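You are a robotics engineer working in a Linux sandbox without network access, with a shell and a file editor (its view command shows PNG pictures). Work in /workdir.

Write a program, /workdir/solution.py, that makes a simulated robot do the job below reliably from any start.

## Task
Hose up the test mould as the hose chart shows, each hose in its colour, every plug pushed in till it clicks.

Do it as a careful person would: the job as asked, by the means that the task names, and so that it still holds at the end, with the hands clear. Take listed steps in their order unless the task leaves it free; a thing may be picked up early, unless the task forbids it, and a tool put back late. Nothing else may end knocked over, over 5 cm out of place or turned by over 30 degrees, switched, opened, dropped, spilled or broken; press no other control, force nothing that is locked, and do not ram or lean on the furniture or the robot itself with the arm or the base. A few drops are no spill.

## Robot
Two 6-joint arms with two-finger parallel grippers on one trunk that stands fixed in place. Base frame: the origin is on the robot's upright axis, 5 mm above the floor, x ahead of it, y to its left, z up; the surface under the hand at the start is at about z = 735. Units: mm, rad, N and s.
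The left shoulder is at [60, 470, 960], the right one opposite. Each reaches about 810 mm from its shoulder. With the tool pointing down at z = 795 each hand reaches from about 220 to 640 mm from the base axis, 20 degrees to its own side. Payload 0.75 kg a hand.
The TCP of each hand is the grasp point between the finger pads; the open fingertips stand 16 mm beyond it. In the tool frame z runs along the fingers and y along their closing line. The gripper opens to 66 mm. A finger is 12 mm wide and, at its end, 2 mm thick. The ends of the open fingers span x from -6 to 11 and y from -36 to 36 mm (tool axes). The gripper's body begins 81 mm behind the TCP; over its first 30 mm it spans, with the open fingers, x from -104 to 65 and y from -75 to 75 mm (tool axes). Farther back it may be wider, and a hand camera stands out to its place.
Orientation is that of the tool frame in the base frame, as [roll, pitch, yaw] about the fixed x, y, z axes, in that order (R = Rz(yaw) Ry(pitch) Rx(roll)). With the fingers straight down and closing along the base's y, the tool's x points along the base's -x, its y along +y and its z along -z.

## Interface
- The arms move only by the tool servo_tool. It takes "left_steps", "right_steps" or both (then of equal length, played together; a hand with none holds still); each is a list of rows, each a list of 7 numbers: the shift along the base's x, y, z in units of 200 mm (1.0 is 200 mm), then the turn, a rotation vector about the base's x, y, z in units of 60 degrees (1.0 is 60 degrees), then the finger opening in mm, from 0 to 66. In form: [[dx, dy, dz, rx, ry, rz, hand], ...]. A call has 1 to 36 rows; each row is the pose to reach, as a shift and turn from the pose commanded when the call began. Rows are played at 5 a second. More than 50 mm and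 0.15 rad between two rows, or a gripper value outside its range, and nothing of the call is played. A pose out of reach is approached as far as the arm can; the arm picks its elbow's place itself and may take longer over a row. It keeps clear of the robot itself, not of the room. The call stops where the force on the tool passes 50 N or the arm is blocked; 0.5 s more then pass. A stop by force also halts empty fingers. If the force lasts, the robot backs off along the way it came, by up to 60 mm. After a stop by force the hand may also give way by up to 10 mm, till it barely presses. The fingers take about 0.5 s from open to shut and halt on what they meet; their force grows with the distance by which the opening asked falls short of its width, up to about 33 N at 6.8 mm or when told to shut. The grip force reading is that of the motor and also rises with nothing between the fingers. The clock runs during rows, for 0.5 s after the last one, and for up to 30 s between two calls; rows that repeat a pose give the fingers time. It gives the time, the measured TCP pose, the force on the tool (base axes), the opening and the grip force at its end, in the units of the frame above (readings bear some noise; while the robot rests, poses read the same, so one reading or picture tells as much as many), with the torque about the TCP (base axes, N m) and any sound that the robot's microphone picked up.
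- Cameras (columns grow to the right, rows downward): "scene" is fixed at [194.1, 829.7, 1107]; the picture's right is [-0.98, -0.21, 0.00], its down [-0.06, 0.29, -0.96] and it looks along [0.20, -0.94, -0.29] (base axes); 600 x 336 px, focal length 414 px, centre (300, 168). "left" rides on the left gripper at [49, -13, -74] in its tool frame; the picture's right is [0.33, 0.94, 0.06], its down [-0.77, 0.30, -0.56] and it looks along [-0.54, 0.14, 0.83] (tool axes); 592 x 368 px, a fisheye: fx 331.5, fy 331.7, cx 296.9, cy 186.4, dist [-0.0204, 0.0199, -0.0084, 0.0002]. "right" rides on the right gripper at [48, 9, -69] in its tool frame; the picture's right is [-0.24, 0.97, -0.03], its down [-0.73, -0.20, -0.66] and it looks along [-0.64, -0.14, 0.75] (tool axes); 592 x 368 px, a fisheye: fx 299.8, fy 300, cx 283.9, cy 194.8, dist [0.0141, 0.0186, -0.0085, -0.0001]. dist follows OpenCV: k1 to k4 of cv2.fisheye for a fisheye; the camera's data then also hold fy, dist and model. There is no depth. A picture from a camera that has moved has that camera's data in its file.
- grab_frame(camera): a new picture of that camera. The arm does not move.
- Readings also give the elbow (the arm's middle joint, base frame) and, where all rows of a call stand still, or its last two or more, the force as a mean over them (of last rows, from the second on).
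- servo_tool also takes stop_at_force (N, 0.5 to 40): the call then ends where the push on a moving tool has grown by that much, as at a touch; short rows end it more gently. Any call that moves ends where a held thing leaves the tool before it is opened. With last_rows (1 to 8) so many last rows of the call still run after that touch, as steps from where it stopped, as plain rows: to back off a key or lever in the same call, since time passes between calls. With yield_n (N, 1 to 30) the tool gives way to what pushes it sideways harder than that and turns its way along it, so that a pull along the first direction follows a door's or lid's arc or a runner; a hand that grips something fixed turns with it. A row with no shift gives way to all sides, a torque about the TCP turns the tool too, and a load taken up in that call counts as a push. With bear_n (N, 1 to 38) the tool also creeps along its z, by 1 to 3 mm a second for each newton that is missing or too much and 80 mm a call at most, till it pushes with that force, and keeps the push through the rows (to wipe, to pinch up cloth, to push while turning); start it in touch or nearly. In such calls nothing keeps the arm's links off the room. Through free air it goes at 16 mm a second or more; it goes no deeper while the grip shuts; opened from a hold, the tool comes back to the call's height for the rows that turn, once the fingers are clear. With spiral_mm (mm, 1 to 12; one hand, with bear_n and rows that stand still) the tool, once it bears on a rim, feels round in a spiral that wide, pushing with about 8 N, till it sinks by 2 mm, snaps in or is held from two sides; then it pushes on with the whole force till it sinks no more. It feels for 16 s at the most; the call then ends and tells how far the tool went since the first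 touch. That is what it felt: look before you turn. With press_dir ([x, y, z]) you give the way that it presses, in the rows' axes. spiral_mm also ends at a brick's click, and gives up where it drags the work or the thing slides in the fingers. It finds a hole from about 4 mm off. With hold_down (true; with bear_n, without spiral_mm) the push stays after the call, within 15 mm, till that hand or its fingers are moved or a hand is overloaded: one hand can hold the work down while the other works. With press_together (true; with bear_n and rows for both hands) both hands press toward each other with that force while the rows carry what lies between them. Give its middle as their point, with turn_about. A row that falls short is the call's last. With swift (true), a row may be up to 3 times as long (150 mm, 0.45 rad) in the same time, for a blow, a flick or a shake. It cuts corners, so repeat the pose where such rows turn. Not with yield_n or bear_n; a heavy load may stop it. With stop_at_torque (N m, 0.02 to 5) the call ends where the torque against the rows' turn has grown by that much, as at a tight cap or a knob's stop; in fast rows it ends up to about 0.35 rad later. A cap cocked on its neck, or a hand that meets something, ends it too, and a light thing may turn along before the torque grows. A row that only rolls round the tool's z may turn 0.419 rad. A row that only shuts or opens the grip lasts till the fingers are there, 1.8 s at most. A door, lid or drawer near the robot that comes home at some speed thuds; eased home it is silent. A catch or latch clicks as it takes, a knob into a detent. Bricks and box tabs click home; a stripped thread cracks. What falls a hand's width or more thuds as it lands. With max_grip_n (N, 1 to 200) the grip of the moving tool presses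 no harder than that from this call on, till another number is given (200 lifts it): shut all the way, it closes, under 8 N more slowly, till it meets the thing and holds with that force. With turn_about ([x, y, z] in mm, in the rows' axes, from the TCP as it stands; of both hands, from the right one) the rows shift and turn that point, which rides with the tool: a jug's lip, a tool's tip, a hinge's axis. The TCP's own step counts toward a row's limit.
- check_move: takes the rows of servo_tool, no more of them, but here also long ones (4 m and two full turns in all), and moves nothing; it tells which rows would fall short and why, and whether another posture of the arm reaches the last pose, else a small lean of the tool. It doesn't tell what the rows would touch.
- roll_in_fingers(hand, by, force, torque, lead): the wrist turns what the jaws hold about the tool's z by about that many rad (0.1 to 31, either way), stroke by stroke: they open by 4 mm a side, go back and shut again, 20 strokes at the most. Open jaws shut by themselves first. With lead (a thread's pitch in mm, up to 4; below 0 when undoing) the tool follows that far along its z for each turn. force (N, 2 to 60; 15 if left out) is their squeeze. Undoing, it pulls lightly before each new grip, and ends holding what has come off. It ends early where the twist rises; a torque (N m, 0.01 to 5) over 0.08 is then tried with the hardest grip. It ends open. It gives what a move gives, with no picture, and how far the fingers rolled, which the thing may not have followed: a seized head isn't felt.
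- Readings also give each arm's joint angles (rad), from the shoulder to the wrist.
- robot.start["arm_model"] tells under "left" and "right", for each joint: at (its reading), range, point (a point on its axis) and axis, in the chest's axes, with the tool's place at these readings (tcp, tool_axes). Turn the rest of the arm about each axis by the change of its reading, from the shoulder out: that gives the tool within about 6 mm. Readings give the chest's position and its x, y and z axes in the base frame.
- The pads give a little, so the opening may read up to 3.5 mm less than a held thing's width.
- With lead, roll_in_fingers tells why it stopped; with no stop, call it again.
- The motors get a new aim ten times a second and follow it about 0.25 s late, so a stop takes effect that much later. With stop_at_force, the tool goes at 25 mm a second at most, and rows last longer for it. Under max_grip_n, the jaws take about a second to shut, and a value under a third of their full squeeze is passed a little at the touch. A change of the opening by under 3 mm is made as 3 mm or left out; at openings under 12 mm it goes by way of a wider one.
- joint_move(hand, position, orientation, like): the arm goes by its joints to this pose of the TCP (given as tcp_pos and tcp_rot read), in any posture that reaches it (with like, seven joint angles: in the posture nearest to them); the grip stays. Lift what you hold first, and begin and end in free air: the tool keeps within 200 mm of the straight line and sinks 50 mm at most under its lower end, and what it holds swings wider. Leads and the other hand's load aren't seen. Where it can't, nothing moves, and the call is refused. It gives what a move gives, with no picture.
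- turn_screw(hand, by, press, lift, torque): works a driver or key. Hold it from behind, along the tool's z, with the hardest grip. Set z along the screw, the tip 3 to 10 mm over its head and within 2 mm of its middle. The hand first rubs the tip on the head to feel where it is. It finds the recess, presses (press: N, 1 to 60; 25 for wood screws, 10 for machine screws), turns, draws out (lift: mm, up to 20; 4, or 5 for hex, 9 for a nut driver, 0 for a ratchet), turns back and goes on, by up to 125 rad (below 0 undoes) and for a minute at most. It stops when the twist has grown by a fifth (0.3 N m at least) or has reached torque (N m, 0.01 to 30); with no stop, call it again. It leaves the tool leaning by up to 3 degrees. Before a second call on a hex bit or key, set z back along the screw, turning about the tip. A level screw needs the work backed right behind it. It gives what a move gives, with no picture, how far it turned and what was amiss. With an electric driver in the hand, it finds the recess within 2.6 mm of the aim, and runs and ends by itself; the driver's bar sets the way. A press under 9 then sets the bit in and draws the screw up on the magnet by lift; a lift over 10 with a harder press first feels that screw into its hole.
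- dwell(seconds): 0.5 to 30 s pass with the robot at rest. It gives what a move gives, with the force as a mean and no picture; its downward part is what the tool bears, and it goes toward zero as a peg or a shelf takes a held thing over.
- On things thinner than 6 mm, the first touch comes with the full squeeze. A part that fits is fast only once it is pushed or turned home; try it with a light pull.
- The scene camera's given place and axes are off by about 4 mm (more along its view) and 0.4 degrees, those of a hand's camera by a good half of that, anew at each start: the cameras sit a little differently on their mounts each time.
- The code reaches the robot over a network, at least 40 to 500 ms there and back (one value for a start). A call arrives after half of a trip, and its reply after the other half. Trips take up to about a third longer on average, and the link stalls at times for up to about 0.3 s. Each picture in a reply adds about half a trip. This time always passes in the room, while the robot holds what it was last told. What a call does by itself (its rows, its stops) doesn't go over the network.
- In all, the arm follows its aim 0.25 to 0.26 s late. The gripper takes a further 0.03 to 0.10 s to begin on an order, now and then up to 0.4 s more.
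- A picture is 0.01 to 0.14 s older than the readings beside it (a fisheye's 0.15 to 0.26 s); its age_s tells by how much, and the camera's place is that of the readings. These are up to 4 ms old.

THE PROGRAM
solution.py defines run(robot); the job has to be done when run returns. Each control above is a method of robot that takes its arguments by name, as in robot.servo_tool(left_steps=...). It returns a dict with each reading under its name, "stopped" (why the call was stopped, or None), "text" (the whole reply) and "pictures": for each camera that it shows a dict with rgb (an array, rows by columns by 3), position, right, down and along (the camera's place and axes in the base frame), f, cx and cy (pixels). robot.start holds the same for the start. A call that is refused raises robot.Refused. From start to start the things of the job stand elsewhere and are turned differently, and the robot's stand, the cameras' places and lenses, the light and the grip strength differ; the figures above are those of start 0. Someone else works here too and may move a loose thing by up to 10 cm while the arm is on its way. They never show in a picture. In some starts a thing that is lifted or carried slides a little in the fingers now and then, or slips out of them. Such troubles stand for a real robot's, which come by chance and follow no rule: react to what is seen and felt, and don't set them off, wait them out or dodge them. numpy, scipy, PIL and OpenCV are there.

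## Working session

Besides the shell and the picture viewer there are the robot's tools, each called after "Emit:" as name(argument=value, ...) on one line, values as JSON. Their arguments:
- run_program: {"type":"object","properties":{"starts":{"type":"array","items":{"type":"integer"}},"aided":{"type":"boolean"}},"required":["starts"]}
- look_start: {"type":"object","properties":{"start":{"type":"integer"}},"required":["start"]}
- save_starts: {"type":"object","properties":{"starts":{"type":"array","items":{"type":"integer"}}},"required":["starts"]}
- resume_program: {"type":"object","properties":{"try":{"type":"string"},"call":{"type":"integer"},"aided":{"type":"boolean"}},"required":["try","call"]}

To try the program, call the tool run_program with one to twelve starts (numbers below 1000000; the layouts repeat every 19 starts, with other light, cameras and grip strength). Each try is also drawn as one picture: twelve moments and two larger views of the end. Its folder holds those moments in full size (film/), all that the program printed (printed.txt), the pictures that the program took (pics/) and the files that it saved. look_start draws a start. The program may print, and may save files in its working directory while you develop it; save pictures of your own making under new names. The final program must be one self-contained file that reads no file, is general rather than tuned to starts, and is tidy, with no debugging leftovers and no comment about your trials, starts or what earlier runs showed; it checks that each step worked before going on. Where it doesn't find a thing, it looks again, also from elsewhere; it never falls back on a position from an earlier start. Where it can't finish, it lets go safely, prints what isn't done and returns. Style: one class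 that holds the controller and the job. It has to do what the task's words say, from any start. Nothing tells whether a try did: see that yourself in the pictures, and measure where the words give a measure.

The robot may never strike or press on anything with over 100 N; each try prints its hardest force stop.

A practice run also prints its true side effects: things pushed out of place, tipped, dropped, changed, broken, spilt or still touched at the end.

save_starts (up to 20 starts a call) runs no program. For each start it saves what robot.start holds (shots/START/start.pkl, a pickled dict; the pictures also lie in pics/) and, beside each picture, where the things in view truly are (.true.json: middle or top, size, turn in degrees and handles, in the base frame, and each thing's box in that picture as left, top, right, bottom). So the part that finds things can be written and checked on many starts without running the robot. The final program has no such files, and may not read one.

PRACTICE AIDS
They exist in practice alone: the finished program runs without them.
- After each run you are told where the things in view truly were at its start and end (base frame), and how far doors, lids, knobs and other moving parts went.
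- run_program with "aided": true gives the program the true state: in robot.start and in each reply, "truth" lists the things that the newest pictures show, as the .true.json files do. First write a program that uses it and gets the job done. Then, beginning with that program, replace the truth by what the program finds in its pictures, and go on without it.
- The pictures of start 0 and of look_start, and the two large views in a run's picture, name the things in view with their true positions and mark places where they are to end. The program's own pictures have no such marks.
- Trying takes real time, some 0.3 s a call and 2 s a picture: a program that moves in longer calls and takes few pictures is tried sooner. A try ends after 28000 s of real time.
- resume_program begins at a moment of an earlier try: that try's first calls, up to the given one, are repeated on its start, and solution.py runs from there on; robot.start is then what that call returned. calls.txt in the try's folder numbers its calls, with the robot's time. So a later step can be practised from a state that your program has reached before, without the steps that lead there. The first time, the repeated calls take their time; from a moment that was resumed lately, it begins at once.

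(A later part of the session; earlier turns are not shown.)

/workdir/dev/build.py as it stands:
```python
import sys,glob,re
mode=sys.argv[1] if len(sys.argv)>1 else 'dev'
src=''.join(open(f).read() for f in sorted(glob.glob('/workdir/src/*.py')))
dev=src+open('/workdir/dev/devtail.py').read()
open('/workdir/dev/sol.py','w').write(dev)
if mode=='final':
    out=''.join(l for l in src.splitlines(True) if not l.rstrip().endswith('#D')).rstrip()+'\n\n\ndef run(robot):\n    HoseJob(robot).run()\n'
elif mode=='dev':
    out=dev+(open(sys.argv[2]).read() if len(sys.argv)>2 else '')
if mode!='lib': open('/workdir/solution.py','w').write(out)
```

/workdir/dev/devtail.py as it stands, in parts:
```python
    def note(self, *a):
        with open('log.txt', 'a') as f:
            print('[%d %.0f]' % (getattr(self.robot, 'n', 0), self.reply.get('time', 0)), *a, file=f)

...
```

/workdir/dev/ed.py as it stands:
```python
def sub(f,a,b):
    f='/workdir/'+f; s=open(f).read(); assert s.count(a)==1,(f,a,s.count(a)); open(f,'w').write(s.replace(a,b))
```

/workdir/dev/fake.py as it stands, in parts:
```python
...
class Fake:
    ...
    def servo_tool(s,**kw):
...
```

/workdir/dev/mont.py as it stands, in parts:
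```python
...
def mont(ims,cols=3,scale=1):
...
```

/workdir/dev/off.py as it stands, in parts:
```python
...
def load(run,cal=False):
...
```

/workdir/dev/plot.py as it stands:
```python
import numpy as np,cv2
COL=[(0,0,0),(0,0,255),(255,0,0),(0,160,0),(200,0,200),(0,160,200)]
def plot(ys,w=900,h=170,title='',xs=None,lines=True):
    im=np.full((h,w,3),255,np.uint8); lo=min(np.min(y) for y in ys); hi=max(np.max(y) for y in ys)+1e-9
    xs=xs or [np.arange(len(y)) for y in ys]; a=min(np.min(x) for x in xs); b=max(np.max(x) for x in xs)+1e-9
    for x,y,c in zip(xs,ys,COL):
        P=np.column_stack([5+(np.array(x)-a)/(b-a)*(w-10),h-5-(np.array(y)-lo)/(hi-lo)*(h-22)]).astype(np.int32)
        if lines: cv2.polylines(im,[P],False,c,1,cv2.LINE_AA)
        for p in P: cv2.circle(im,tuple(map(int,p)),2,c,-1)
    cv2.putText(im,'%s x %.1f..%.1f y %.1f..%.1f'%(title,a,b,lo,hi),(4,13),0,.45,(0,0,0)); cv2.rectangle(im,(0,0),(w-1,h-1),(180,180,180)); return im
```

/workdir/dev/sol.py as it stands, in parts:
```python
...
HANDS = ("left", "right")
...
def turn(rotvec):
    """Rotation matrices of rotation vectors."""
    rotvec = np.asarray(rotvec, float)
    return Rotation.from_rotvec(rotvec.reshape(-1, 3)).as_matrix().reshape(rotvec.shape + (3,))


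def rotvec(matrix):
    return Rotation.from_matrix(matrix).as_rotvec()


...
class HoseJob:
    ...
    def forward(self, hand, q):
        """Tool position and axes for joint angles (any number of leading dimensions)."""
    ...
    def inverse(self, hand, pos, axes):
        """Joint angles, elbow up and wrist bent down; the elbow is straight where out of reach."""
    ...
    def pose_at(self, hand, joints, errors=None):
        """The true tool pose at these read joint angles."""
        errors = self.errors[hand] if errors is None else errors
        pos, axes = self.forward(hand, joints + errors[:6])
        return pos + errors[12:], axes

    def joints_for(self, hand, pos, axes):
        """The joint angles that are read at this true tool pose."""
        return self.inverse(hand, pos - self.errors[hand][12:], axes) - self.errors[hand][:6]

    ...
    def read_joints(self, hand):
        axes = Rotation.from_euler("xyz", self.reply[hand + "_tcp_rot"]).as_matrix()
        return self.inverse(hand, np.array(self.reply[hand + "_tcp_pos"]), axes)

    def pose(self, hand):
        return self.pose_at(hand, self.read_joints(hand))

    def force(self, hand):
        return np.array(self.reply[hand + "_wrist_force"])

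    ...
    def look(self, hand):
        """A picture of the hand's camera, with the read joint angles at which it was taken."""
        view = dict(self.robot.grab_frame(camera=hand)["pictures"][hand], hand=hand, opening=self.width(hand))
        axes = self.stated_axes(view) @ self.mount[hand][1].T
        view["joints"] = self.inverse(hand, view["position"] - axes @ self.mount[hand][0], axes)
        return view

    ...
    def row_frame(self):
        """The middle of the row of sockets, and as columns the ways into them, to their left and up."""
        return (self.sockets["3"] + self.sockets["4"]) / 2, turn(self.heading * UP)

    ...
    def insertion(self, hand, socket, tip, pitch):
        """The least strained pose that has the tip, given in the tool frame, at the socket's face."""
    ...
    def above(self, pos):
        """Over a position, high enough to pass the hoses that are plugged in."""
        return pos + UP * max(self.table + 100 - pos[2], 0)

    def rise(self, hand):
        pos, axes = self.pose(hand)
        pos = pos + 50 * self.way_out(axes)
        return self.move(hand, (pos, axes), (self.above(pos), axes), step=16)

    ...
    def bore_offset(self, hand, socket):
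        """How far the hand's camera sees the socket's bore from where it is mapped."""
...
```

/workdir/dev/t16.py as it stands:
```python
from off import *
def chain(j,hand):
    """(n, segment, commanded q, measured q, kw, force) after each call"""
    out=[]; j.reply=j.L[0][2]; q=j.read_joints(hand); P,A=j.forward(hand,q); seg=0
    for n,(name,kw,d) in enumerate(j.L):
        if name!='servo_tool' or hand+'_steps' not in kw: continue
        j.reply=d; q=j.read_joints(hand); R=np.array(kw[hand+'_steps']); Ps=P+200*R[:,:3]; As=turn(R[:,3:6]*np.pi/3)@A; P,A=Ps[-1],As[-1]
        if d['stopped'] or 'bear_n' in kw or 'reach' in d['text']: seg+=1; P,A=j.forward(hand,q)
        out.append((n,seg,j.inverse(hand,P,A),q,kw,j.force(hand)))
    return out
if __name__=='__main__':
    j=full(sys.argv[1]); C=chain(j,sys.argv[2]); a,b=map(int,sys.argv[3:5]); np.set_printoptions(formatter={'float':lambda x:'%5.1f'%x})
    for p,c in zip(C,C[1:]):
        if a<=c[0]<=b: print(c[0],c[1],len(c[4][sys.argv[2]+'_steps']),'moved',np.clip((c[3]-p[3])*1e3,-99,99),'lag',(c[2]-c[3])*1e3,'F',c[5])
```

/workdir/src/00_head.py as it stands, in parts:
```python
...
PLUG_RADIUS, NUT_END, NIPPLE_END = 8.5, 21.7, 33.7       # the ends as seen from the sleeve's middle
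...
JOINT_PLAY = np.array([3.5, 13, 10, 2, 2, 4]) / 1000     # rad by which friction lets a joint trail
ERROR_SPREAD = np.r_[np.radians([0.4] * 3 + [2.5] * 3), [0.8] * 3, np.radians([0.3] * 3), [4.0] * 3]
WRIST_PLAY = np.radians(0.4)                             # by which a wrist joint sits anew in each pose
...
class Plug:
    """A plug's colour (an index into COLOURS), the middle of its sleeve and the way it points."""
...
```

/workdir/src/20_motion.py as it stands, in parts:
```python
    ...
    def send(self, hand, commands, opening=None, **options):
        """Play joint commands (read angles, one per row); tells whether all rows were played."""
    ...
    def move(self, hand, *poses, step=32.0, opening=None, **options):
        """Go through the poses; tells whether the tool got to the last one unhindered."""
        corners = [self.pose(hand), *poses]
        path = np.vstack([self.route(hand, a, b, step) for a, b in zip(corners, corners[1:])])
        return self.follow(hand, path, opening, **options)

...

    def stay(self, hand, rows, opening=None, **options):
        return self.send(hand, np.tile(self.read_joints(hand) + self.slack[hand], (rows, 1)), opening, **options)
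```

Emit:
resume_program(try="008_start5", call=138, aided=true)

```text
start 5: the program ran to its end; ended at 416 s after 94 calls; force stops 1, the hardest at 50 N; side effects: cool blue hose1 a is still touched; picture: runs/011_start5/film.png
truly, at the start (base frame, mm): blue water hose middle [415.0, 283.0, 743.0]; blue hose plug middle [505.0, 391.0, 746.0], turned -60.0 degrees; blue hose plug middle [541.0, 251.0, 746.0], turned -77.0 degrees; blue water hose middle [375.0, 37.0, 742.0]; blue hose plug middle [478.0, 107.0, 746.0], turned -77.0 degrees; blue hose plug middle [500.0, 10.0, 746.0], turned -77.0 degrees; yellow water hose middle [322.0, -122.0, 743.0]; yellow hose plug middle [390.0, -22.0, 746.0], turned -64.0 degrees; yellow hose plug middle [449.0, -99.0, 746.0], turned -57.0 degrees; red water hose middle [296.0, -245.0, 743.0]; red hose plug middle [407.0, -181.0, 746.0], turned -81.0 degrees; red hose plug middle [411.0, -261.0, 746.0], turned -69.0 degrees; red water hose middle [287.0, -380.0, 743.0]; red hose plug middle [403.0, -320.0, 746.0], turned -88.0 degrees; red hose plug middle [399.0, -423.0, 746.0], turned -78.0 degrees
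truly, at the end (base frame, mm): blue water hose middle [415.0, 283.0, 743.0]; blue hose plug middle [505.0, 391.0, 746.0], turned -60.0 degrees; blue hose plug middle [541.0, 251.0, 746.0], turned -77.0 degrees; blue water hose middle [377.0, 119.0, 748.0]; blue hose plug middle [511.0, 146.0, 779.0], turned -93.0 degrees; blue hose plug middle [457.0, 22.0, 746.0], turned -111.0 degrees; yellow water hose middle [322.0, -122.0, 743.0]; yellow hose plug middle [390.0, -22.0, 746.0], turned -64.0 degrees; yellow hose plug middle [449.0, -99.0, 746.0], turned -57.0 degrees; red water hose middle [296.0, -245.0, 743.0]; red hose plug middle [407.0, -181.0, 746.0], turned -81.0 degrees; red hose plug middle [411.0, -261.0, 746.0], turned -69.0 degrees; red water hose middle [287.0, -380.0, 743.0]; red hose plug middle [403.0, -320.0, 746.0], turned -88.0 degrees; red hose plug middle [399.0, -423.0, 746.0], turned -78.0 degrees; hose chart middle [802.0, -117.0, 867.0], turned -92.0 degrees
```

```bash
cd /workdir && cat runs/011*/log.txt | sed -E 's/ +/ /g; s/\[ /[/g; s/\. / /g; s/\.\]/]/g' | cut -c1-250
```

```text
[2 291] VIEW bore B
[3 291] bore [0 0.5 0.5] 0.82
[8 299] (0, 0) [-16.9 -0.3 0 ] [-9.5 -1.1 -1.4] [-3.4 -0.2 1.1] [-1.9 -0.3 -0.1] F[-6 3 3] [-1.6 -0.7 0.1] F[-14 9 7]
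[15 308] (0, 0) [-18.7 0.3 -2.1] [-10.6 -1.2 -0.7] [-3.4 0.6 0.3] [-1.2 0.1 0 ] F[-7 4 2] [-1.1 -0 0.1] F[-13 7 4]
[22 317] (1.5, 0) [-19 1.7 -1.7] [-9.7 0.6 -0.3] [-4.4 1.4 -0.1] [-1.1 0.7 0.2] F[-8 5 1] [-0.9 0.4 0.3] F[-12 7 5]
[29 326] (-1.5, 0) [-18.2 -0.6 -1.7] [-11.1 -3.5 -1.5] [-3.2 -1.7 0.9] [-2.8 -2.1 -0.6] F[-7 5 1] [-2.6 -2.7 -2 ] F[-14 7 4]
[36 336] (3, 0) [-18.7 3 -1.5] [-10.1 2.1 -0.1] [-3.5 3.3 -0.9] [-1.8 1 0.2] F[-7 4 1] [-0.6 0.9 0.2] F[-9 5 3]
[43 345] (-3, 0) [-18.2 -2.6 -2.2] [-9.6 -3.7 -0.7] [-3.4 -3.4 0.1] [-2.8 -3.1 0.3] F[-9 6 2] [-2.7 -4.9 -2.2] F[-12 6 3]
[51 356] (0, 1.5) [-19.7 0 0.5] [-9.1 -0.4 0.7] [-4.3 0.2 1.7] [-1.4 0.2 0.9] F[-7 4 1] [0.2 0.1 0.4] F[-11 7 3] [3.4 -0.1 0.6] F[-13 8 4]
[58 365] (0, -1.5) [-19.1 0.9 -3.2] [-10 -0.8 -2.3] [-3.8 -1 -1.4] [-2.7 -1.6 -2.1] F[-7 3 2] [-2.7 -2.2 -3.1] F[-13 6 2]
[65 375] (0, 3) [-18.5 0.4 1.8] [-9.9 -1.4 2.7] [-5 -0.7 2.4] [-2.8 -0.7 2.5] F[-10 6 1] [-2.7 -1.9 0.7] F[-11 6 2]
[72 384] (0, -3) [-18.2 0.9 -4.4] [-10.8 -1.3 -3.7] [-3 -0.4 -2.1] [-3 -0.6 -4.2] F[-8 5 2] [-2.6 -1.7 -4.9] F[-14 7 3]
[79 394] (0, 0) [-20.3 0.5 -1.9] [-8.7 -1 -0.8] [-3.8 0.4 0.1] [-2.3 -1 0.1] F[-9 6 3] [-2.1 -1.1 -0.1] F[-12 5 7]
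[81 395] trim [9.2 2.9 1.6] [-0.4 -1 0.5] [4.1 13.4 4.4 2 2 4 ]
[82 396] trim [-1.1 -0.8 0.4] [0 -0.2 -0.2] [4.1 13.4 4.4 2 2 4 ]
[83 398] -16 [-18.2 -0.3 -1.9] [-5.94 4.71 1.5 ]
[84 400] -9 [-8.9 -0.9 0.1] [-7.59 3.52 1.8 ]
[85 402] -4 [-3.5 0.9 0 ] [-6.2 3.89 1 ]
[86 403] -1 [-1.9 -0.1 -0.4] [-8.41 5.99 2.3 ]
[87 405] 2 [-1.7 -0.4 -0.3] [-10.09 3.5 5 ]
[88 406] 5 [-1.3 -1 -0.9] [-19.39 9.24 10.3 ]
[89 408] 7 [2.5 -1.1 -7 ] [-24.96 12.57 6.8 ]
[90 410] 9 [2.4 -1.1 -7 ] [-16.6 5.68 -6 ]
[91 412] 11 [2.6 -1.5 -6.8] [-24.89 9.17 -6.4 ]
[92 413] 13 [2.8 -1.7 -6.8] [-45.25 21.76 -5.7 ]
[93] >> ['stops so far: 1, the hardest at 50 N', 'stopped in row 3 (left hand): the force on the tool passed its limit at 50 N (the readings are from after the stop); the commanded pose is now the measured one']
[93 414] 13 [2.6 -0.4 -6.2] [-1.23 2.54 2.5 ]
[94] >> ['stops so far: 1, the hardest at 50 N']
[94 416] 13 [2.7 -0.7 -6.4] [-10.53 4.28 -0.8 ]
```

```bash
cd /workdir && cat > dev/t18.py <<'EOF'
from t16 import *
from plot import plot
def jac(j,h,q):
    p,a=j.forward(h,q); P,A=j.forward(h,q+1e-4*np.eye(6)); return np.hstack([(P-p)/1e3,rotvec(A@a.T)])/1e-4
if __name__=='__main__':
  I=[]
  for run in sys.argv[1:]:
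    j,V=load(run)
    for h in HANDS:
        C=chain(j,h)
        if len(C)<20: continue
        T=np.array([-jac(j,h,c[3])@np.r_[c[5],j.L[c[0]][2][h+'_moment']] for c in C]); lag=np.array([c[2]-c[3] for c in C]); q=np.array([c[3] for c in C]); seg=np.array([c[1] for c in C])
        ok=(np.diff(seg)==0)&(np.abs(np.diff(q,axis=0)).max(1)<.06); dT,dl=np.diff(T,axis=0)[ok],np.diff(lag,axis=0)[ok]; dq=np.diff(q,axis=0)
        K=(dT*dT).sum(0)/(dl*dT).sum(0); K2=(dT*dl).sum(0)/(dl*dl).sum(0); same=np.diff(seg)==0
        fr=[[np.median(T[1:,i][same&(s*dq[:,i]>.02)]) for i in range(6)] for s in (1,-1)]
        print(run,h,K.round(),K2.round(),np.round(fr[0],2),np.round(fr[1],2))
        if len(I)<24: I+=[plot([dT[:,i]],300,220,'',[dl[:,i]*1e3],False) for i in range(6)]+[plot([T[1:,i][same]],300,220,'',[np.clip(dq[:,i][same]*1e3,-60,60)],False) for i in range(6)]
  cv2.imwrite('w/a.png',mont(I,6))
EOF
python3 dev/t18.py 011_start5 008_start16 008_start5 008_start0 008_start14
```

```text
011_start5 left [  228.   177.   408.    66. -1595.   140.] [39.  9.  5. 21. -2.  0.] [-0.16 -0.64  1.99 -0.24 -1.46  0.05] [ 0.02 -0.45 -2.43  0.2   1.48 -0.04]
008_start16 left [ 596.  194.  375.  137. 2350.   21.] [ 61.  48. 189.   7.  34.   6.] [-0.07 -0.67  2.13 -0.06 -1.39  0.08] [ 0.11 -0.31 -2.73 -0.01  1.07 -0.06]
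008_start16 right [  266.   273.   277.  7936. -3582.    15.] [ 67.  29. 196.   0. -19.   2.] [-0.27 -0.47  1.91  0.02 -1.06  0.01] [ 0.06 -0.28 -2.31 -0.09  0.35 -0.03]
008_start5 left [555. 161. 396. 123. 855.  21.] [ 47.  38. 218.   6.  51.   6.] [-0.07 -0.34  1.67  0.02 -1.22  0.05] [-0.05 -0.49 -2.12 -0.04  0.15 -0.03]
008_start5 right [  353.   173.   307.   146. -9932.    26.] [ 38.  45. 204.   4.  -6.   3.] [ 0.08 -0.5   1.84  0.03 -0.96  0.03] [-0.03 -0.32 -2.26 -0.01  0.82 -0.05]
008_start0 left [294. 168. 431. 273. 750.  28.] [ 48.  66. 211.   4.  59.   4.] [-0.22 -0.39  1.91  0.01 -1.05  0.05] [-0.08 -0.34 -2.18 -0.1   1.17 -0.07]
008_start0 right [478. 221. 359. 298. 833.  33.] [ 43.  56. 198.   2.  44.   2.] [-0.01 -0.56  1.85  0.03 -0.99  0.04] [-0.   -0.61 -2.55 -0.04  0.14 -0.04]
008_start14 left [  928.   193.   375. -1442.   889.    14.] [ 14.  43. 254.  -0.  60.   4.] [-0.14 -0.44  1.82 -0.06 -1.3   0.04] [ 0.11 -0.31 -2.2  -0.04  0.19 -0.04]
008_start14 right [366. 155. 310. 841. 714.  23.] [ 31.  50. 210.   2.  72.   8.] [-0.1  -0.39  1.8   0.02 -0.03  0.05] [ 0.05 -0.41 -2.2  -0.07  0.32 -0.07]
```

View /workdir/w/a.png

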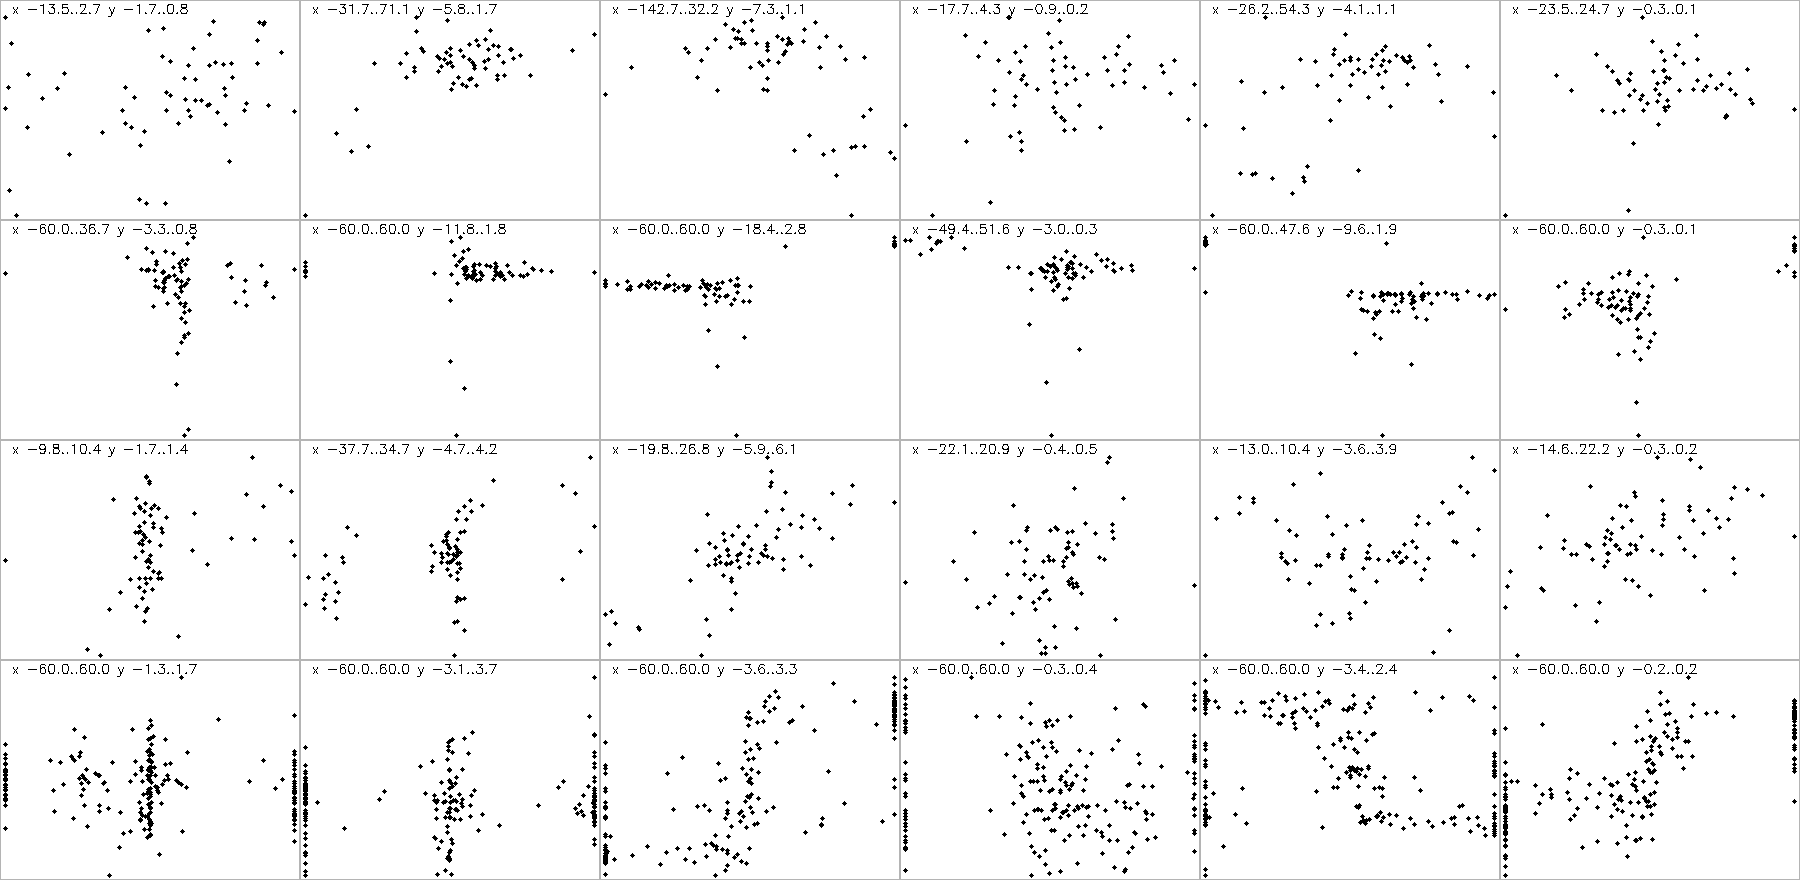

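```bash
cd /workdir && cat > dev/e6.py <<'EOF'

RESUME='008_start5',152
def experiment(j):
    h='left'; P,A=j.forward(h,j.read_joints(h)); cur=np.zeros(3); log=[]
    for o in [(0,0,0),(4,0,0),(8,0,0),(12,0,0),(12,4,0),(12,8,0),(12,8,4),(12,8,8),(16,8,8),(20,8,8),(20,12,12),(24,14,14),(28,16,16),(32,19,19),(32,15,19),(32,19,19),(32,19,15),(32,19,19),(28,16,16),(24,14,14),(20,12,12),(12,7,7),(4,2,2),(0,0,0)]:
        j.reply=j.robot.servo_tool(left_steps=[np.r_[(o-cur)/200,0,0,0,0].tolist()]*5); cur=np.array(o,float)
        log.append((o,j.inverse(h,P+cur,A),j.read_joints(h),j.force(h),j.reply['left_moment']))
        j.note(o,(np.array(j.reply['left_tcp_pos'])-P).round(1),((log[-1][1]-log[-1][2])*1e3).round(),j.force(h),j.reply['left_moment'])
    _pickle.dump(log,open('fr.pkl','wb'))
EOF
python3 dev/build.py dev dev/e6.py
```

```text
(no output)
```

Emit:
resume_program(try="008_start5", call=152, aided=true)

```text
start 5: the program ran to its end; ended at 348 s after 24 calls; force stops 0; side effects: cool blue hose1 a is still touched; picture: runs/012_start5/film.png
truly, at the start (base frame, mm): blue water hose middle [415.0, 283.0, 743.0]; blue hose plug middle [505.0, 391.0, 746.0], turned -60.0 degrees; blue hose plug middle [541.0, 251.0, 746.0], turned -77.0 degrees; blue water hose middle [375.0, 37.0, 742.0]; blue hose plug middle [478.0, 107.0, 746.0], turned -77.0 degrees; blue hose plug middle [500.0, 10.0, 746.0], turned -77.0 degrees; yellow water hose middle [322.0, -122.0, 743.0]; yellow hose plug middle [390.0, -22.0, 746.0], turned -64.0 degrees; yellow hose plug middle [449.0, -99.0, 746.0], turned -57.0 degrees; red water hose middle [296.0, -245.0, 743.0]; red hose plug middle [407.0, -181.0, 746.0], turned -81.0 degrees; red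 hose plug middle [411.0, -261.0, 746.0], turned -69.0 degrees; red water hose middle [287.0, -380.0, 743.0]; red hose plug middle [403.0, -320.0, 746.0], turned -88.0 degrees; red hose plug middle [399.0, -423.0, 746.0], turned -78.0 degrees
truly, at the end (base frame, mm): blue water hose middle [415.0, 283.0, 743.0]; blue hose plug middle [505.0, 391.0, 746.0], turned -60.0 degrees; blue hose plug middle [541.0, 251.0, 746.0], turned -77.0 degrees; blue water hose middle [383.0, 128.0, 754.0]; blue hose plug middle [520.0, 146.0, 783.0], turned -93.0 degrees; blue hose plug middle [453.0, 22.0, 746.0], turned -117.0 degrees; yellow water hose middle [322.0, -122.0, 743.0]; yellow hose plug middle [390.0, -22.0, 746.0], turned -64.0 degrees; yellow hose plug middle [449.0, -99.0, 746.0], turned -57.0 degrees; red water hose middle [296.0, -245.0, 743.0]; red hose plug middle [407.0, -181.0, 746.0], turned -81.0 degrees; red hose plug middle [411.0, -261.0, 746.0], turned -69.0 degrees; red water hose middle [287.0, -380.0, 743.0]; red hose plug middle [403.0, -320.0, 746.0], turned -88.0 degrees; red hose plug middle [399.0, -423.0, 746.0], turned -78.0 degrees; hose chart middle [802.0, -117.0, 867.0], turned -92.0 degrees
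```

```bash
cd /workdir && cat runs/012*/log.txt | sed -E 's/ +/ /g; s/\[ /[/g; s/\. / /g; s/\.\]/]/g' | cut -c1-250; cat > /tmp/t.py <<'EOF'
import sys; sys.path.insert(0,'dev')
from t18 import *
j,V=load('012_start5'); h='left'; L=pickle.load(open('runs/012_start5/fr.pkl','rb'))
T=np.array([-jac(j,h,l[2])@np.r_[l[3],l[4]] for l in L]); lag=np.array([l[1]-l[2] for l in L])
print([np.polyfit(T[1:15,i],lag[1:15,i]*1e3,1).round(1) for i in range(6)])
I=[plot([T[:,i]],300,300,'',[lag[:,i]*1e3]) for i in range(6)]
for s in (5,16):
    L=pickle.load(open(f'runs/009_start{s}/fr.pkl','rb')); F=np.array([l[4] for l in L]); lag=np.array([l[1]-l[2] for l in L]); J=jac(j,h,L[50][2])
    B=np.linalg.lstsq(np.c_[lag,np.ones(len(lag))],F,rcond=None)[0]; print(B.T.round()); T=-F@J[:,:3].T
    I+=[plot([T[:,i]],300,300,'',[lag[:,i]*1e3]) for i in range(6)]
print(np.linalg.inv(J)[:3].round(2),np.linalg.pinv(J[:,:3]).round(2),sep='\n')
cv2.imwrite('w/a.png',mont(I,6))
EOF
python3 /tmp/t.py
```

```text
[1 312] (0, 0, 0) [-0.2 0.2 -0.1] [0 1 -3 0 2 2] [3 -2 3.6] [-0.04, 0.07, 0.02]
[2 314] (4, 0, 0) [-0.1 0.1 0 ] [-5 10 -19 2 6 -6] [-9.6 6.9 -0.1] [-0.03, -0.04, 0.04]
[3 315] (8, 0, 0) [0.1 0 0.2] [-9 12 -22 1 -8 -9] [-15.1 10.8 4.4] [-0.02, -0.1, 0.1]
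[4 317] (12, 0, 0) [0.4 -0.1 0.3] [-14 18 -32 2 -12 -13] [-21.7 13.7 8.6] [-0.07, -0.28, 0.18]
[5 318] (12, 4, 0) [0.4 0 0.3] [-19 8 -13 -1 -22 -9] [-14.8 6.6 9.1] [0.13, -0.02, 0.24]
[6 320] (12, 8, 0) [0.3 0.1 0.1] [-25 3 -4 -1 -23 -11] [-6.1 -0.5 9.7] [0.19, 0.05, 0.26]
[7 321] (12, 8, 4) [0.3 0.2 0 ] [-24 -4 -5 -1 -15 -10] [-4.8 0.2 5.4] [-0.06, -0.22, 0.19]
[8 323] (12, 8, 8) [0.3 0.3 0 ] [-24 -11 -6 -1 -8 -10] [-3 -0.1 2.6] [-0.06, -0.15, 0.11]
[9 324] (16, 8, 8) [0.2 0.4 0.2] [-27 0 -26 -5 -2 -6] [-13.2 6.1 -1.1] [-0.04, -0.02, 0.05]
[10 326] (20, 8, 8) [0.6 0 0.5] [-31 3 -31 -7 -12 -8] [-21.5 12.3 2 ] [-0.04, -0.14, 0.12]
[11 328] (20, 12, 12) [0.6 0.3 0.4] [-35 -11 -16 -11 -12 -3] [-6.7 -2.3 2.6] [0.24, 0.08, 0.15]
[12 329] (24, 14, 14) [0.7 0.4 0.4] [-40 -7 -30 -15 -4 -4] [-15.2 5.3 0.8] [0.0, -0.21, 0.09]
[13 331] (28, 16, 16) [0.7 0.4 0.8] [-45 -8 -34 -21 -9 -3] [-22 9.5 -3.3] [0.02, 0.04, 0.07]
[14 332] (32, 19, 19) [0.7 0.4 1 ] [-52 -9 -41 -26 -6 -3] [-24 9.1 -6.3] [0.06, 0.02, 0.12]
[15 334] (32, 15, 19) [1 0.6 0.9] [-46 -6 -46 -25 -11 -1] [-26.6 11.8 -2.8] [0.04, 0.05, 0.04]
[16 335] (32, 19, 19) [0.9 0.7 0.9] [-52 -15 -29 -26 -21 -6] [-13.2 0.5 -3.9] [0.25, 0.38, 0.18]
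[17 337] (32, 19, 15) [1 0.7 0.9] [-51 -9 -27 -27 -28 -2] [-14.5 1.4 -1.3] [0.34, 0.37, 0.21]
[18 338] (32, 19, 19) [1.1 0.7 0.9] [-51 -15 -28 -27 -20 -4] [-15.7 2.3 -1.3] [0.19, 0.21, 0.22]
[19 340] (28, 16, 16) [1.3 0.7 0.7] [-42 -14 -20 -28 -23 5] [-6.6 -3.7 1.8] [0.2, 0.28, 0.15]
[20 342] (24, 14, 14) [1.3 0.7 0.4] [-36 -15 -13 -27 -22 5] [-5.3 -4.4 2.5] [0.19, 0.25, 0.1]
[21 343] (20, 12, 12) [1 0.5 0.3] [-30 -14 -10 -24 -17 5] [-3.4 -5.3 1.1] [0.12, 0.2, 0.09]
[22 345] (12, 7, 7) [0.8 0.4 -0.1] [-17 -7 -9 -16 -5 6] [-0.4 -4.7 2.5] [0.08, 0.24, 0.1]
[23 346] (4, 2, 2) [0.7 0.4 0 ] [-3 -2 -2 -9 -4 6] [2.7 -3.8 3.1] [0.03, 0.27, 0.05]
[24 348] (0, 0, 0) [0.6 0.4 0 ] [3 2 -3 -5 5 6] [5.2 -4.4 4.1] [0.0, 0.3, -0.01]
[array([11.4, -9.3]), array([0.9, 0.9]), array([ 3.5, -8.4]), array([18.6,  7.9]), array([ -0.6, -11.5]), array([43.6, -1.5])]
[[ 624. -263.  241.  273.  656.  138.    5.]
 [-558.  368. -313. -281. -903. -152.   -6.]
 [  99.  117.  130.   76.  103.   39.    1.]]
[[ 586. -262.  419.  278.  586.   83.    2.]
 [-691.  356. -533. -173. -819.  -55.   -3.]
 [ 148.  136.  155.   17.  106.   61.   -1.]]
[[-1.48  2.51 -4.68  0.57  1.56 -2.28]
 [-1.1  -3.37  6.29 -0.26 -3.11 -0.02]
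 [-0.   -1.07 -1.44  0.38  2.36 -0.93]]
[[-1.31  1.03 -1.57 -0.53 -1.8  -0.  ]
 [-0.9  -1.06  1.7  -0.11  2.03  0.  ]
 [ 0.05 -1.76  0.   -0.05  0.8   0.  ]]
```

View /workdir/w/a.png

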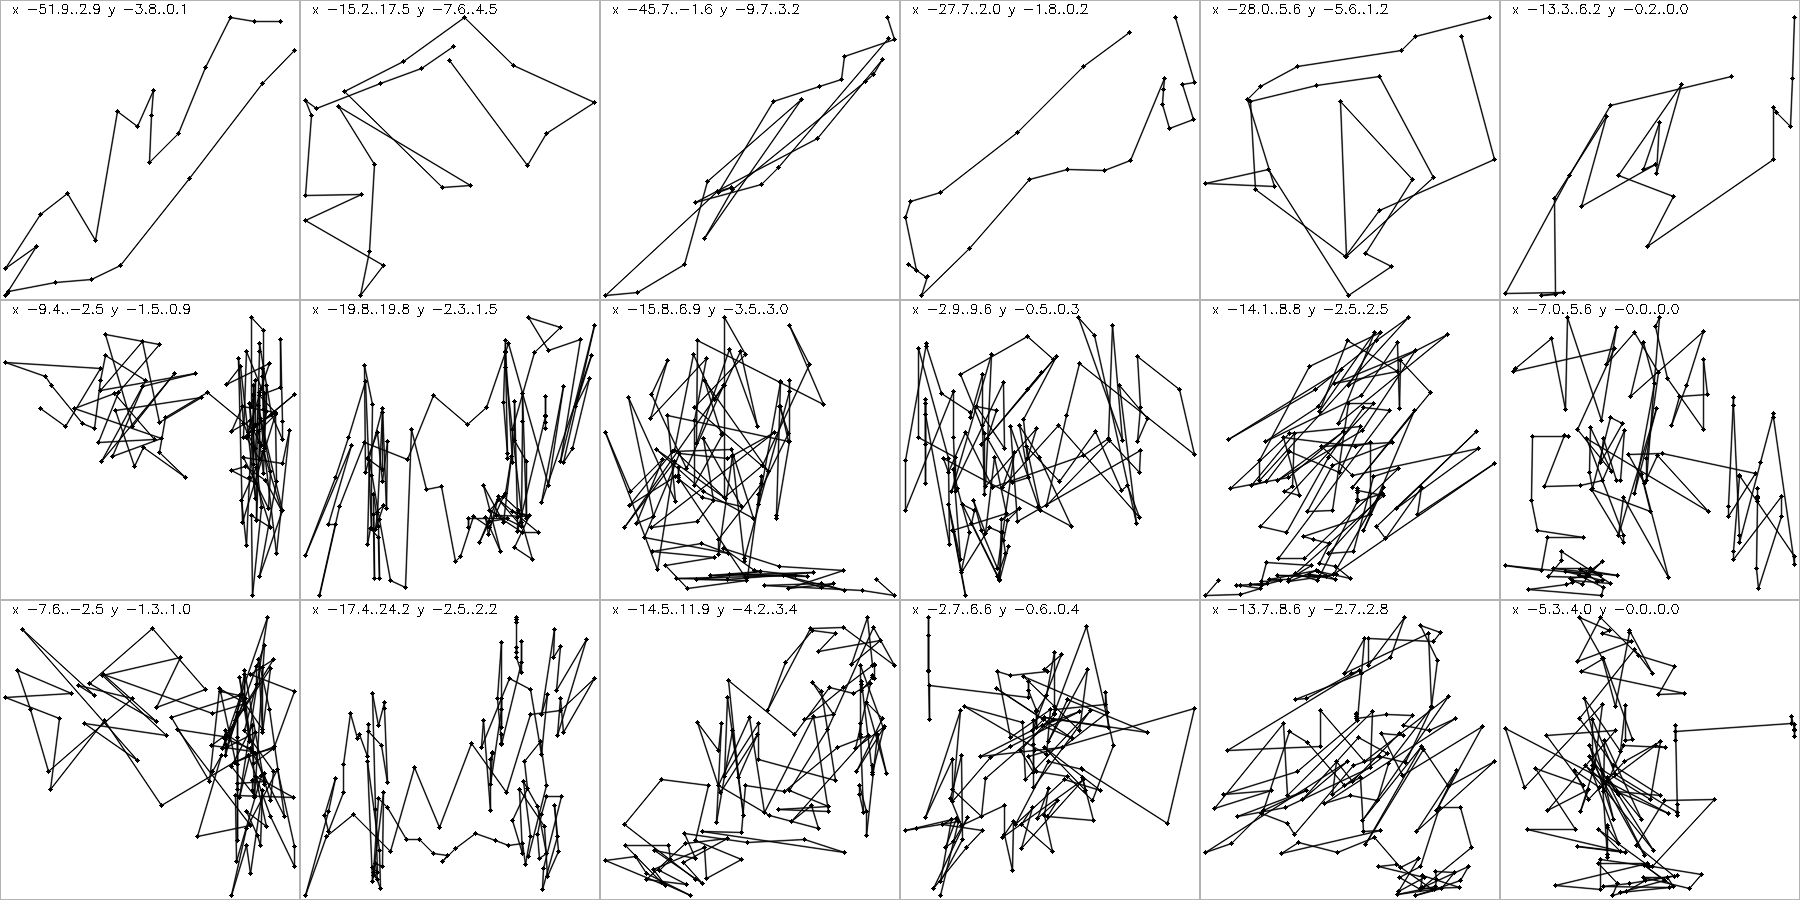

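```bash
cd /workdir && cat > /tmp/t.py <<'EOF'
import sys; sys.path.insert(0,'dev')
from t18 import *
np.set_printoptions(formatter={'float':lambda x:'%6.1f'%x})
j,V=load('012_start5'); h='left'; L=pickle.load(open('runs/012_start5/fr.pkl','rb'))
F=np.array([np.r_[l[3],10*np.array(l[4])] for l in L]); lag=np.array([l[1]-l[2] for l in L]); J=jac(j,h,L[5][2]); A=np.c_[lag,np.ones(len(lag))]
B=np.linalg.lstsq(A,F,rcond=None)[0]; print(B.T.round(),(A@B-F).std(0)); print(-np.linalg.inv(J)*10, J.T*100,sep='\n')
print(np.array([l[2]-L[0][2] for l in L])[[1,2,3,5,7,9,10,13,14,15,16,18,23]]*1e3)
j,V=load('011_start5'); P=None
for n,(name,kw,d) in enumerate(j.L):
    if n<84 or name!='servo_tool': continue
    j.reply=d; q=j.read_joints(h)
    if P is None: P,A=j.forward(h,q)
    else: R=np.array(kw['left_steps'][-1]); P=P+200*R[:3]; A=turn(R[3:6]*np.pi/3)@A
    print(n,(j.inverse(h,P,A)-q)*1e3,j.force(h),P-j.forward(h,q)[0],d['left_moment'])
EOF
python3 /tmp/t.py
```

```text
[[ 139.0 -295.0  515.0  -18.0   86.0  184.0    4.0]
 [  49.0  173.0 -418.0   83.0   -5.0 -225.0   -3.0]
 [  24.0   25.0  -31.0  464.0 -385.0  386.0    5.0]
 [ -73.0   85.0   65.0  -30.0  -42.0   70.0   -0.0]
 [   9.0   99.0  104.0 -234.0   12.0   16.0    1.0]
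 [ -38.0   62.0   52.0  -33.0  -26.0  -63.0    0.0]] [   1.6    1.4    1.4    0.6    1.0    0.2]
[[  11.7  -28.1   55.3   -4.2  -24.5   18.5]
 [  14.5   22.7  -44.8    1.4   24.3    9.6]
 [   0.0   16.8    3.6   -2.4  -20.0    4.8]
 [  -2.8   -4.7    8.7    7.9  -11.3   -4.2]
 [   2.3   -4.9   11.0   -9.0  -12.6    8.6]
 [  -0.3   -1.3    2.5    0.7   -3.2  -10.3]]
[[ -32.1  -13.1  -25.0  -11.8  -14.1    0.0]
 [ -45.4   10.6   20.3  -12.2   14.0    0.0]
 [   0.0  -55.5  -29.0   -3.2   -1.5    0.0]
 [  -0.0   62.9   62.9  -70.5   68.3  -18.4]
 [   0.0   77.7   77.7   57.0   70.6   -8.1]
 [-100.0    0.0    0.0   42.2   18.7   98.0]]
[[   0.3    2.3   -5.1   -0.1    5.8    0.6]
 [   0.1   11.5  -24.9    3.1   29.0   -4.1]
 [   0.2   17.6  -37.8    3.8   43.3   -7.2]
 [  -1.0   14.2  -30.4    6.2   34.8  -17.5]
 [  -1.7   14.6  -31.1    8.0   35.9  -22.4]
 [  -3.8   24.1  -53.2   17.7   60.5  -38.8]
 [  -5.7   23.5  -52.2   22.2   59.7  -49.8]
 [ -11.9   31.9  -73.5   43.7   84.2  -82.0]
 [ -12.0   38.6  -86.7   43.2   98.9  -79.5]
 [ -12.0   38.1  -85.6   43.2   98.4  -79.5]
 [ -12.5   37.8  -85.2   44.2   97.4  -81.3]
 [ -12.6   36.0  -80.7   43.1   90.7  -78.2]
 [  -2.7   -0.4    0.1    4.8   -3.2   -4.3]]
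84 [   0.0    0.1   -0.1    0.1   -0.0    0.1] [  -7.4    3.9    1.8] [   0.0    0.0    0.0] [-0.03, -0.07, 0.04]
85 [   1.0   -0.1    0.4   -0.2   -1.6   -3.2] [  -6.0    4.2    1.0] [  -0.2   -0.5    0.0] [-0.01, 0.06, 0.12]
86 [   0.1    0.1   -1.0    2.5   -2.9   -2.8] [  -8.1    6.4    2.3] [   0.3   -0.9    0.3] [-0.08, -0.08, 0.0]
87 [  -4.2    2.0   -3.8   -1.5  -14.3   -4.0] [  -9.9    4.0    5.0] [   4.1   -0.7    0.5] [0.21, 0.1, 0.13]
88 [ -10.9    7.2  -14.1   -8.2  -28.3   -4.9] [ -18.9   10.2   10.3] [  10.9   -0.7    1.3] [0.22, 0.13, 0.2]
89 [ -17.4   -3.0  -17.9  -11.9  -29.5   -9.4] [ -24.3   13.8    6.8] [  15.8    0.6    8.3] [-0.18, -0.09, 0.08]
90 [ -23.3  -32.7  -33.0  -21.6  -25.2   -4.3] [ -16.3    6.5   -6.0] [  25.7   -0.9   30.0] [0.16, 0.52, 0.12]
91 [ -32.1  -36.2  -44.1  -30.1  -35.7   -5.0] [ -24.4   10.4   -6.4] [  33.9    0.3   36.3] [0.18, 0.62, 0.08]
92 [ -43.9  -35.9  -60.4  -34.7  -52.7  -23.4] [ -44.1   24.0   -5.7] [  44.4    1.1   42.5] [-0.2, 0.2, 0.26]
93 [ -54.0  -33.5  -80.1  -39.5  -68.2  -29.8] [  -1.1    2.6    2.5] [  54.6    1.0   48.7] [-0.02, 0.1, -0.05]
94 [ -66.6  -38.1 -112.1  -48.6  -83.1  -36.1] [ -10.3    4.8   -0.8] [  69.5    0.6   63.8] [0.17, 0.09, 0.28]
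```

```bash
cd /workdir
python3 - <<'EOF'
import sys; sys.path.insert(0,'/workdir/dev')
from ed import sub
sub('src/00_head.py','ERROR_SPREAD =','JOINT_GIVE = np.array([13, 3.5, 4.4, 18, 7, 50]) / 1e6    # rad by which a joint yields to 1 N mm\nERROR_SPREAD =')
sub('src/20_motion.py','''    def stay(''','''    def give(self, hand, point, force):
        """How far the joints trail their commands when a point of the tool pushes with this force."""
        pos, axes = self.pose_at(hand, self.read_joints(hand) + 1e-4 * np.eye(7, 6))
        places = pos + axes @ point
        return JOINT_GIVE * ((places[:6] - places[6]) @ force) / 1e-4

    def lean(self, hand, command, rows=4):
        """Ease the joints' commands over to these, with the tool in touch."""
        start = self.read_joints(hand) + self.slack[hand]
        if self.send(hand, np.vstack([np.linspace(start, command, rows + 1)[1:], command, command])):
            self.slack[hand] = command - self.read_joints(hand)

    def stay(''')
EOF
cat > dev/e5.py <<'EOF'

RESUME='008_start5',138
def experiment(j):
    h='left'; s='B'
    held=Plug(0,np.array([3.99, 0.0, 8.78]),np.pi,0.2686); held.place=held.place+.7*held.axis
    j.rise(h); F=j.row_frame()[1]; u=F[:,0]; tip=held.place+NIPPLE_END*j.scale*held.axis
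    pos,axes,_=j.insertion(h,s,tip,held.tilt)
    j.move(h,(j.above(pos-50*u),axes),(pos-40*u,axes),(pos-28*u,axes),step=16,rest=4); b=j.bore_offset(h,s); pos=pos+b
    def err(): p,a=j.pose(h); return np.r_[(p+a@tip-j.sockets[s]-b)@F,np.degrees(rotvec(a@axes.T)@F)[1:]]
    for off in [(0.5,0.7),(2,0.7),(-1,0.7),(0.5,2.2),(0.5,-.8),(3.5,.7),(0.5,3.5),(-2.2,.7),(0.5,0.71)]:
        p=pos+F@[0,*off]; t=''
        for d in (-16,-9,-4,0,1.5):
            j.move(h,(p+d*u,axes),step=4,rest=3)
            if d>-9: t+=' %s'%err()[:3].round(1)
        slack=j.slack[h].copy(); j.note(off,t)
        for f in (3,6,9,12)+((15,19,23,27,31,35) if off[1]==.71 else ()):
            e=err(); j.lean(h,j.joints_for(h,pos+F@e[:3]+1*u,axes)+slack+j.give(h,tip,f*u)); j.note('   ',f,err().round(1),(j.force(h)@F).round())
            if err()[0]>5 and off[1]!=.71 or 'snap' in j.reply['text']: break
        e=err(); j.lean(h,j.joints_for(h,pos+F@e[:3],axes)); j.note('    unload',err().round(1))
        if off[1]==.71: break
        j.move(h,(pos-30*u,axes),step=6); j.look(h); j.note([(t['yaw'],t['tilt']) for t in j.robot.truth if t['name']=='blue hose plug' and t['centre'][2]>770])
EOF
python3 dev/build.py dev dev/e5.py
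```

```text
(no output)
```

Emit:
resume_program(try="008_start5", call=138, aided=true)

```text
start 5: the program ran to its end; ended at 456 s after 107 calls; force stops 0; side effects: cool blue hose1 a is still touched; picture: runs/013_start5/film.png
truly, at the start (base frame, mm): blue water hose middle [415.0, 283.0, 743.0]; blue hose plug middle [505.0, 391.0, 746.0], turned -60.0 degrees; blue hose plug middle [541.0, 251.0, 746.0], turned -77.0 degrees; blue water hose middle [375.0, 37.0, 742.0]; blue hose plug middle [478.0, 107.0, 746.0], turned -77.0 degrees; blue hose plug middle [500.0, 10.0, 746.0], turned -77.0 degrees; yellow water hose middle [322.0, -122.0, 743.0]; yellow hose plug middle [390.0, -22.0, 746.0], turned -64.0 degrees; yellow hose plug middle [449.0, -99.0, 746.0], turned -57.0 degrees; red water hose middle [296.0, -245.0, 743.0]; red hose plug middle [407.0, -181.0, 746.0], turned -81.0 degrees; red hose plug middle [411.0, -261.0, 746.0], turned -69.0 degrees; red water hose middle [287.0, -380.0, 743.0]; red hose plug middle [403.0, -320.0, 746.0], turned -88.0 degrees; red hose plug middle [399.0, -423.0, 746.0], turned -78.0 degrees
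truly, at the end (base frame, mm): blue water hose middle [415.0, 283.0, 743.0]; blue hose plug middle [505.0, 391.0, 746.0], turned -60.0 degrees; blue hose plug middle [541.0, 251.0, 746.0], turned -77.0 degrees; blue water hose middle [384.0, 123.0, 757.0]; blue hose plug middle [520.0, 146.0, 784.0], turned -92.0 degrees; blue hose plug middle [459.0, 20.0, 747.0], turned -114.0 degrees; yellow water hose middle [322.0, -122.0, 743.0]; yellow hose plug middle [390.0, -22.0, 746.0], turned -64.0 degrees; yellow hose plug middle [449.0, -99.0, 746.0], turned -57.0 degrees; red water hose middle [296.0, -245.0, 743.0]; red hose plug middle [407.0, -181.0, 746.0], turned -81.0 degrees; red hose plug middle [411.0, -261.0, 746.0], turned -69.0 degrees; red water hose middle [287.0, -380.0, 743.0]; red hose plug middle [403.0, -320.0, 746.0], turned -88.0 degrees; red hose plug middle [399.0, -423.0, 746.0], turned -78.0 degrees; hose chart middle [802.0, -117.0, 867.0], turned -92.0 degrees
```

```bash
cd /workdir && cat runs/013*/log.txt | sed -E 's/^\[[0-9]+ [0-9]+\]//; s/ +/ /g; s/\[ /[/g; s/\. / /g; s/\.\]/]/g' | cut -c1-250
```

```text
 VIEW bore B
 bore [0 0.5 0.5] 0.82
 (0.5, 0.7) [-3.9 0.6 0.2] [0.2 0.4 1.1] [1.4 0 0.6]
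 3 [1.6 -0.2 0.4 0.2 -0 ] [-11 5 6]
 6 [1.7 -0.2 0.3 0.2 0.1] [-15 5 7]
 9 [6.1 0.2 0.4 -0.6 -0.3] [-10 1 -1]
 unload [6.1 0.5 0.6 -0.5 0 ]
 [(-92.0, 90)]
 (2, 0.7) [-4.4 1.6 1 ] [-0.1 2.1 -0.1] [0.3 2 0.7]
 3 [2.8 0.3 0.9 -0.1 -0.4] [-3 -0 -0]
 6 [4.5 0.1 0.6 0 -0.4] [-10 3 1]
 9 [6.9 0.2 0.5 -0 -0.3] [-15 3 1]
 unload [6.7 0.6 0.7 0.1 0.1]
 [(-93.0, 90)]
 (-1, 0.7) [-4.1 -0.5 0.7] [-0.4 -1.4 0.4] [0.1 -1.3 -0.1]
 3 [0.3 -1.4 -0.2 0.4 0.1] [-10 4 4]
 6 [0.4 -1.4 -0.3 0.4 0.1] [-14 5 5]
 9 [6 0.2 0.7 -0.5 0.2] [-9 -1 -1]
 unload [6 0.5 0.8 -0.2 0.2]
 [(-92.0, 90)]
 (0.5, 2.2) [-4.8 0.5 2.4] [0.6 1.3 1.7] [1 1 1.4]
 3 [1.4 0.4 1.4 0.2 -0.3] [-11 5 0]
 6 [3.3 0.2 0.6 -0 -0.3] [-11 3 -0]
 9 [6 0.3 0.6 -0.4 -0.5] [-12 2 -1]
 unload [6 0.7 0.8 -0.2 -0.3]
 [(-93.0, 89)]
 (0.5, -0.8) [-3.4 0.3 -1.8] [-0.2 0.1 -0.8] [-0.4 -1 -1.8]
 3 [-0.3 -1.1 -1.9 0.4 -0.1] [-10 4 4]
 6 [-0.3 -1.3 -1.9 0.3 -0.4] [-11 2 3]
 9 [-0.3 -1.3 -2.1 0.5 -0.2] [-18 2 2]
 12 [-0.2 -1.5 -2.1 0.5 -0.3] [-22 5 4]
 unload [-0.1 -1.8 -2.6 0.1 -0.2]
 [(-93.0, 88)]
 (3.5, 0.7) [-4.1 3.2 0.5] [-0.1 4 -0.1] [-0.1 3.7 -0.5]
 3 [-0 3.6 -0.6 0.4 0 ] [-13 5 3]
 6 [-0 3.5 -0.7 0.4 0 ] [-12 2 2]
 9 [-0.2 3.4 -0.7 0.5 0.1] [-17 3 4]
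 12 [-0 3.2 -0.7 0.4 0.1] [-18 1 2]
 unload [-0.1 0.8 -0.9 0.1 0.3]
 [(-92.0, 89)]
 (0.5, 3.5) [-4.5 0.9 2.3] [-0.3 -0.5 4 ] [0.6 0.8 2.8]
 3 [1.7 0.7 1.8 0.3 -0.1] [-5 -1 0]
 6 [3.2 0.4 1.8 0 -0.2] [-12 4 0]
 9 [6.3 0.4 1.4 -0.1 -0.3] [-14 3 -2]
 unload [6.5 0.7 1.4 -0.1 0 ]
 [(-93.0, 88)]
 (-2.2, 0.7) [-4.4 -2.1 0.3] [-0.5 -3.5 1 ] [-0.5 -3.5 0.4]
 3 [-0.3 -4 -0.1 0.2 -0.2] [-7 1 2]
 6 [-0.2 -4.1 -0.3 0.3 -0.1] [-13 2 3]
 9 [-0.1 -4.2 -0.4 0.4 0.1] [-24 7 5]
 12 [-0.3 -4.1 -0.2 0.4 0.1] [-18 1 4]
 unload [-0.3 -4.9 -1.9 0.1 0.3]
 [(-92.0, 88)]
 (0.5, 0.71) [-4.9 0.4 0.4] [0.2 -0.2 0.8] [0.5 -0.2 0.5]
 3 [1.7 0.5 1.4 0 0.2] [-9 3 4]
 6 [3.8 0.6 1.9 -0.2 0.1] [-12 3 2]
 9 [6.8 0.3 1.6 -0.3 -0.1] [-13 1 0]
 12 [8 0 1.6 -0.1 -0.2] [-20 3 3]
 15 [8.4 -0.1 1.5 -0.1 -0.2] [-22 4 3]
 19 [9.5 -0.2 1.5 -0 -0.2] [-25 2 2]
[106] >> ['heard: snap']
 23 [12.3 -0.4 1.3 -0.3 -0.2] [-24 -2 -2]
 unload [12.6 0.6 1.8 -0.3 0.3]
```

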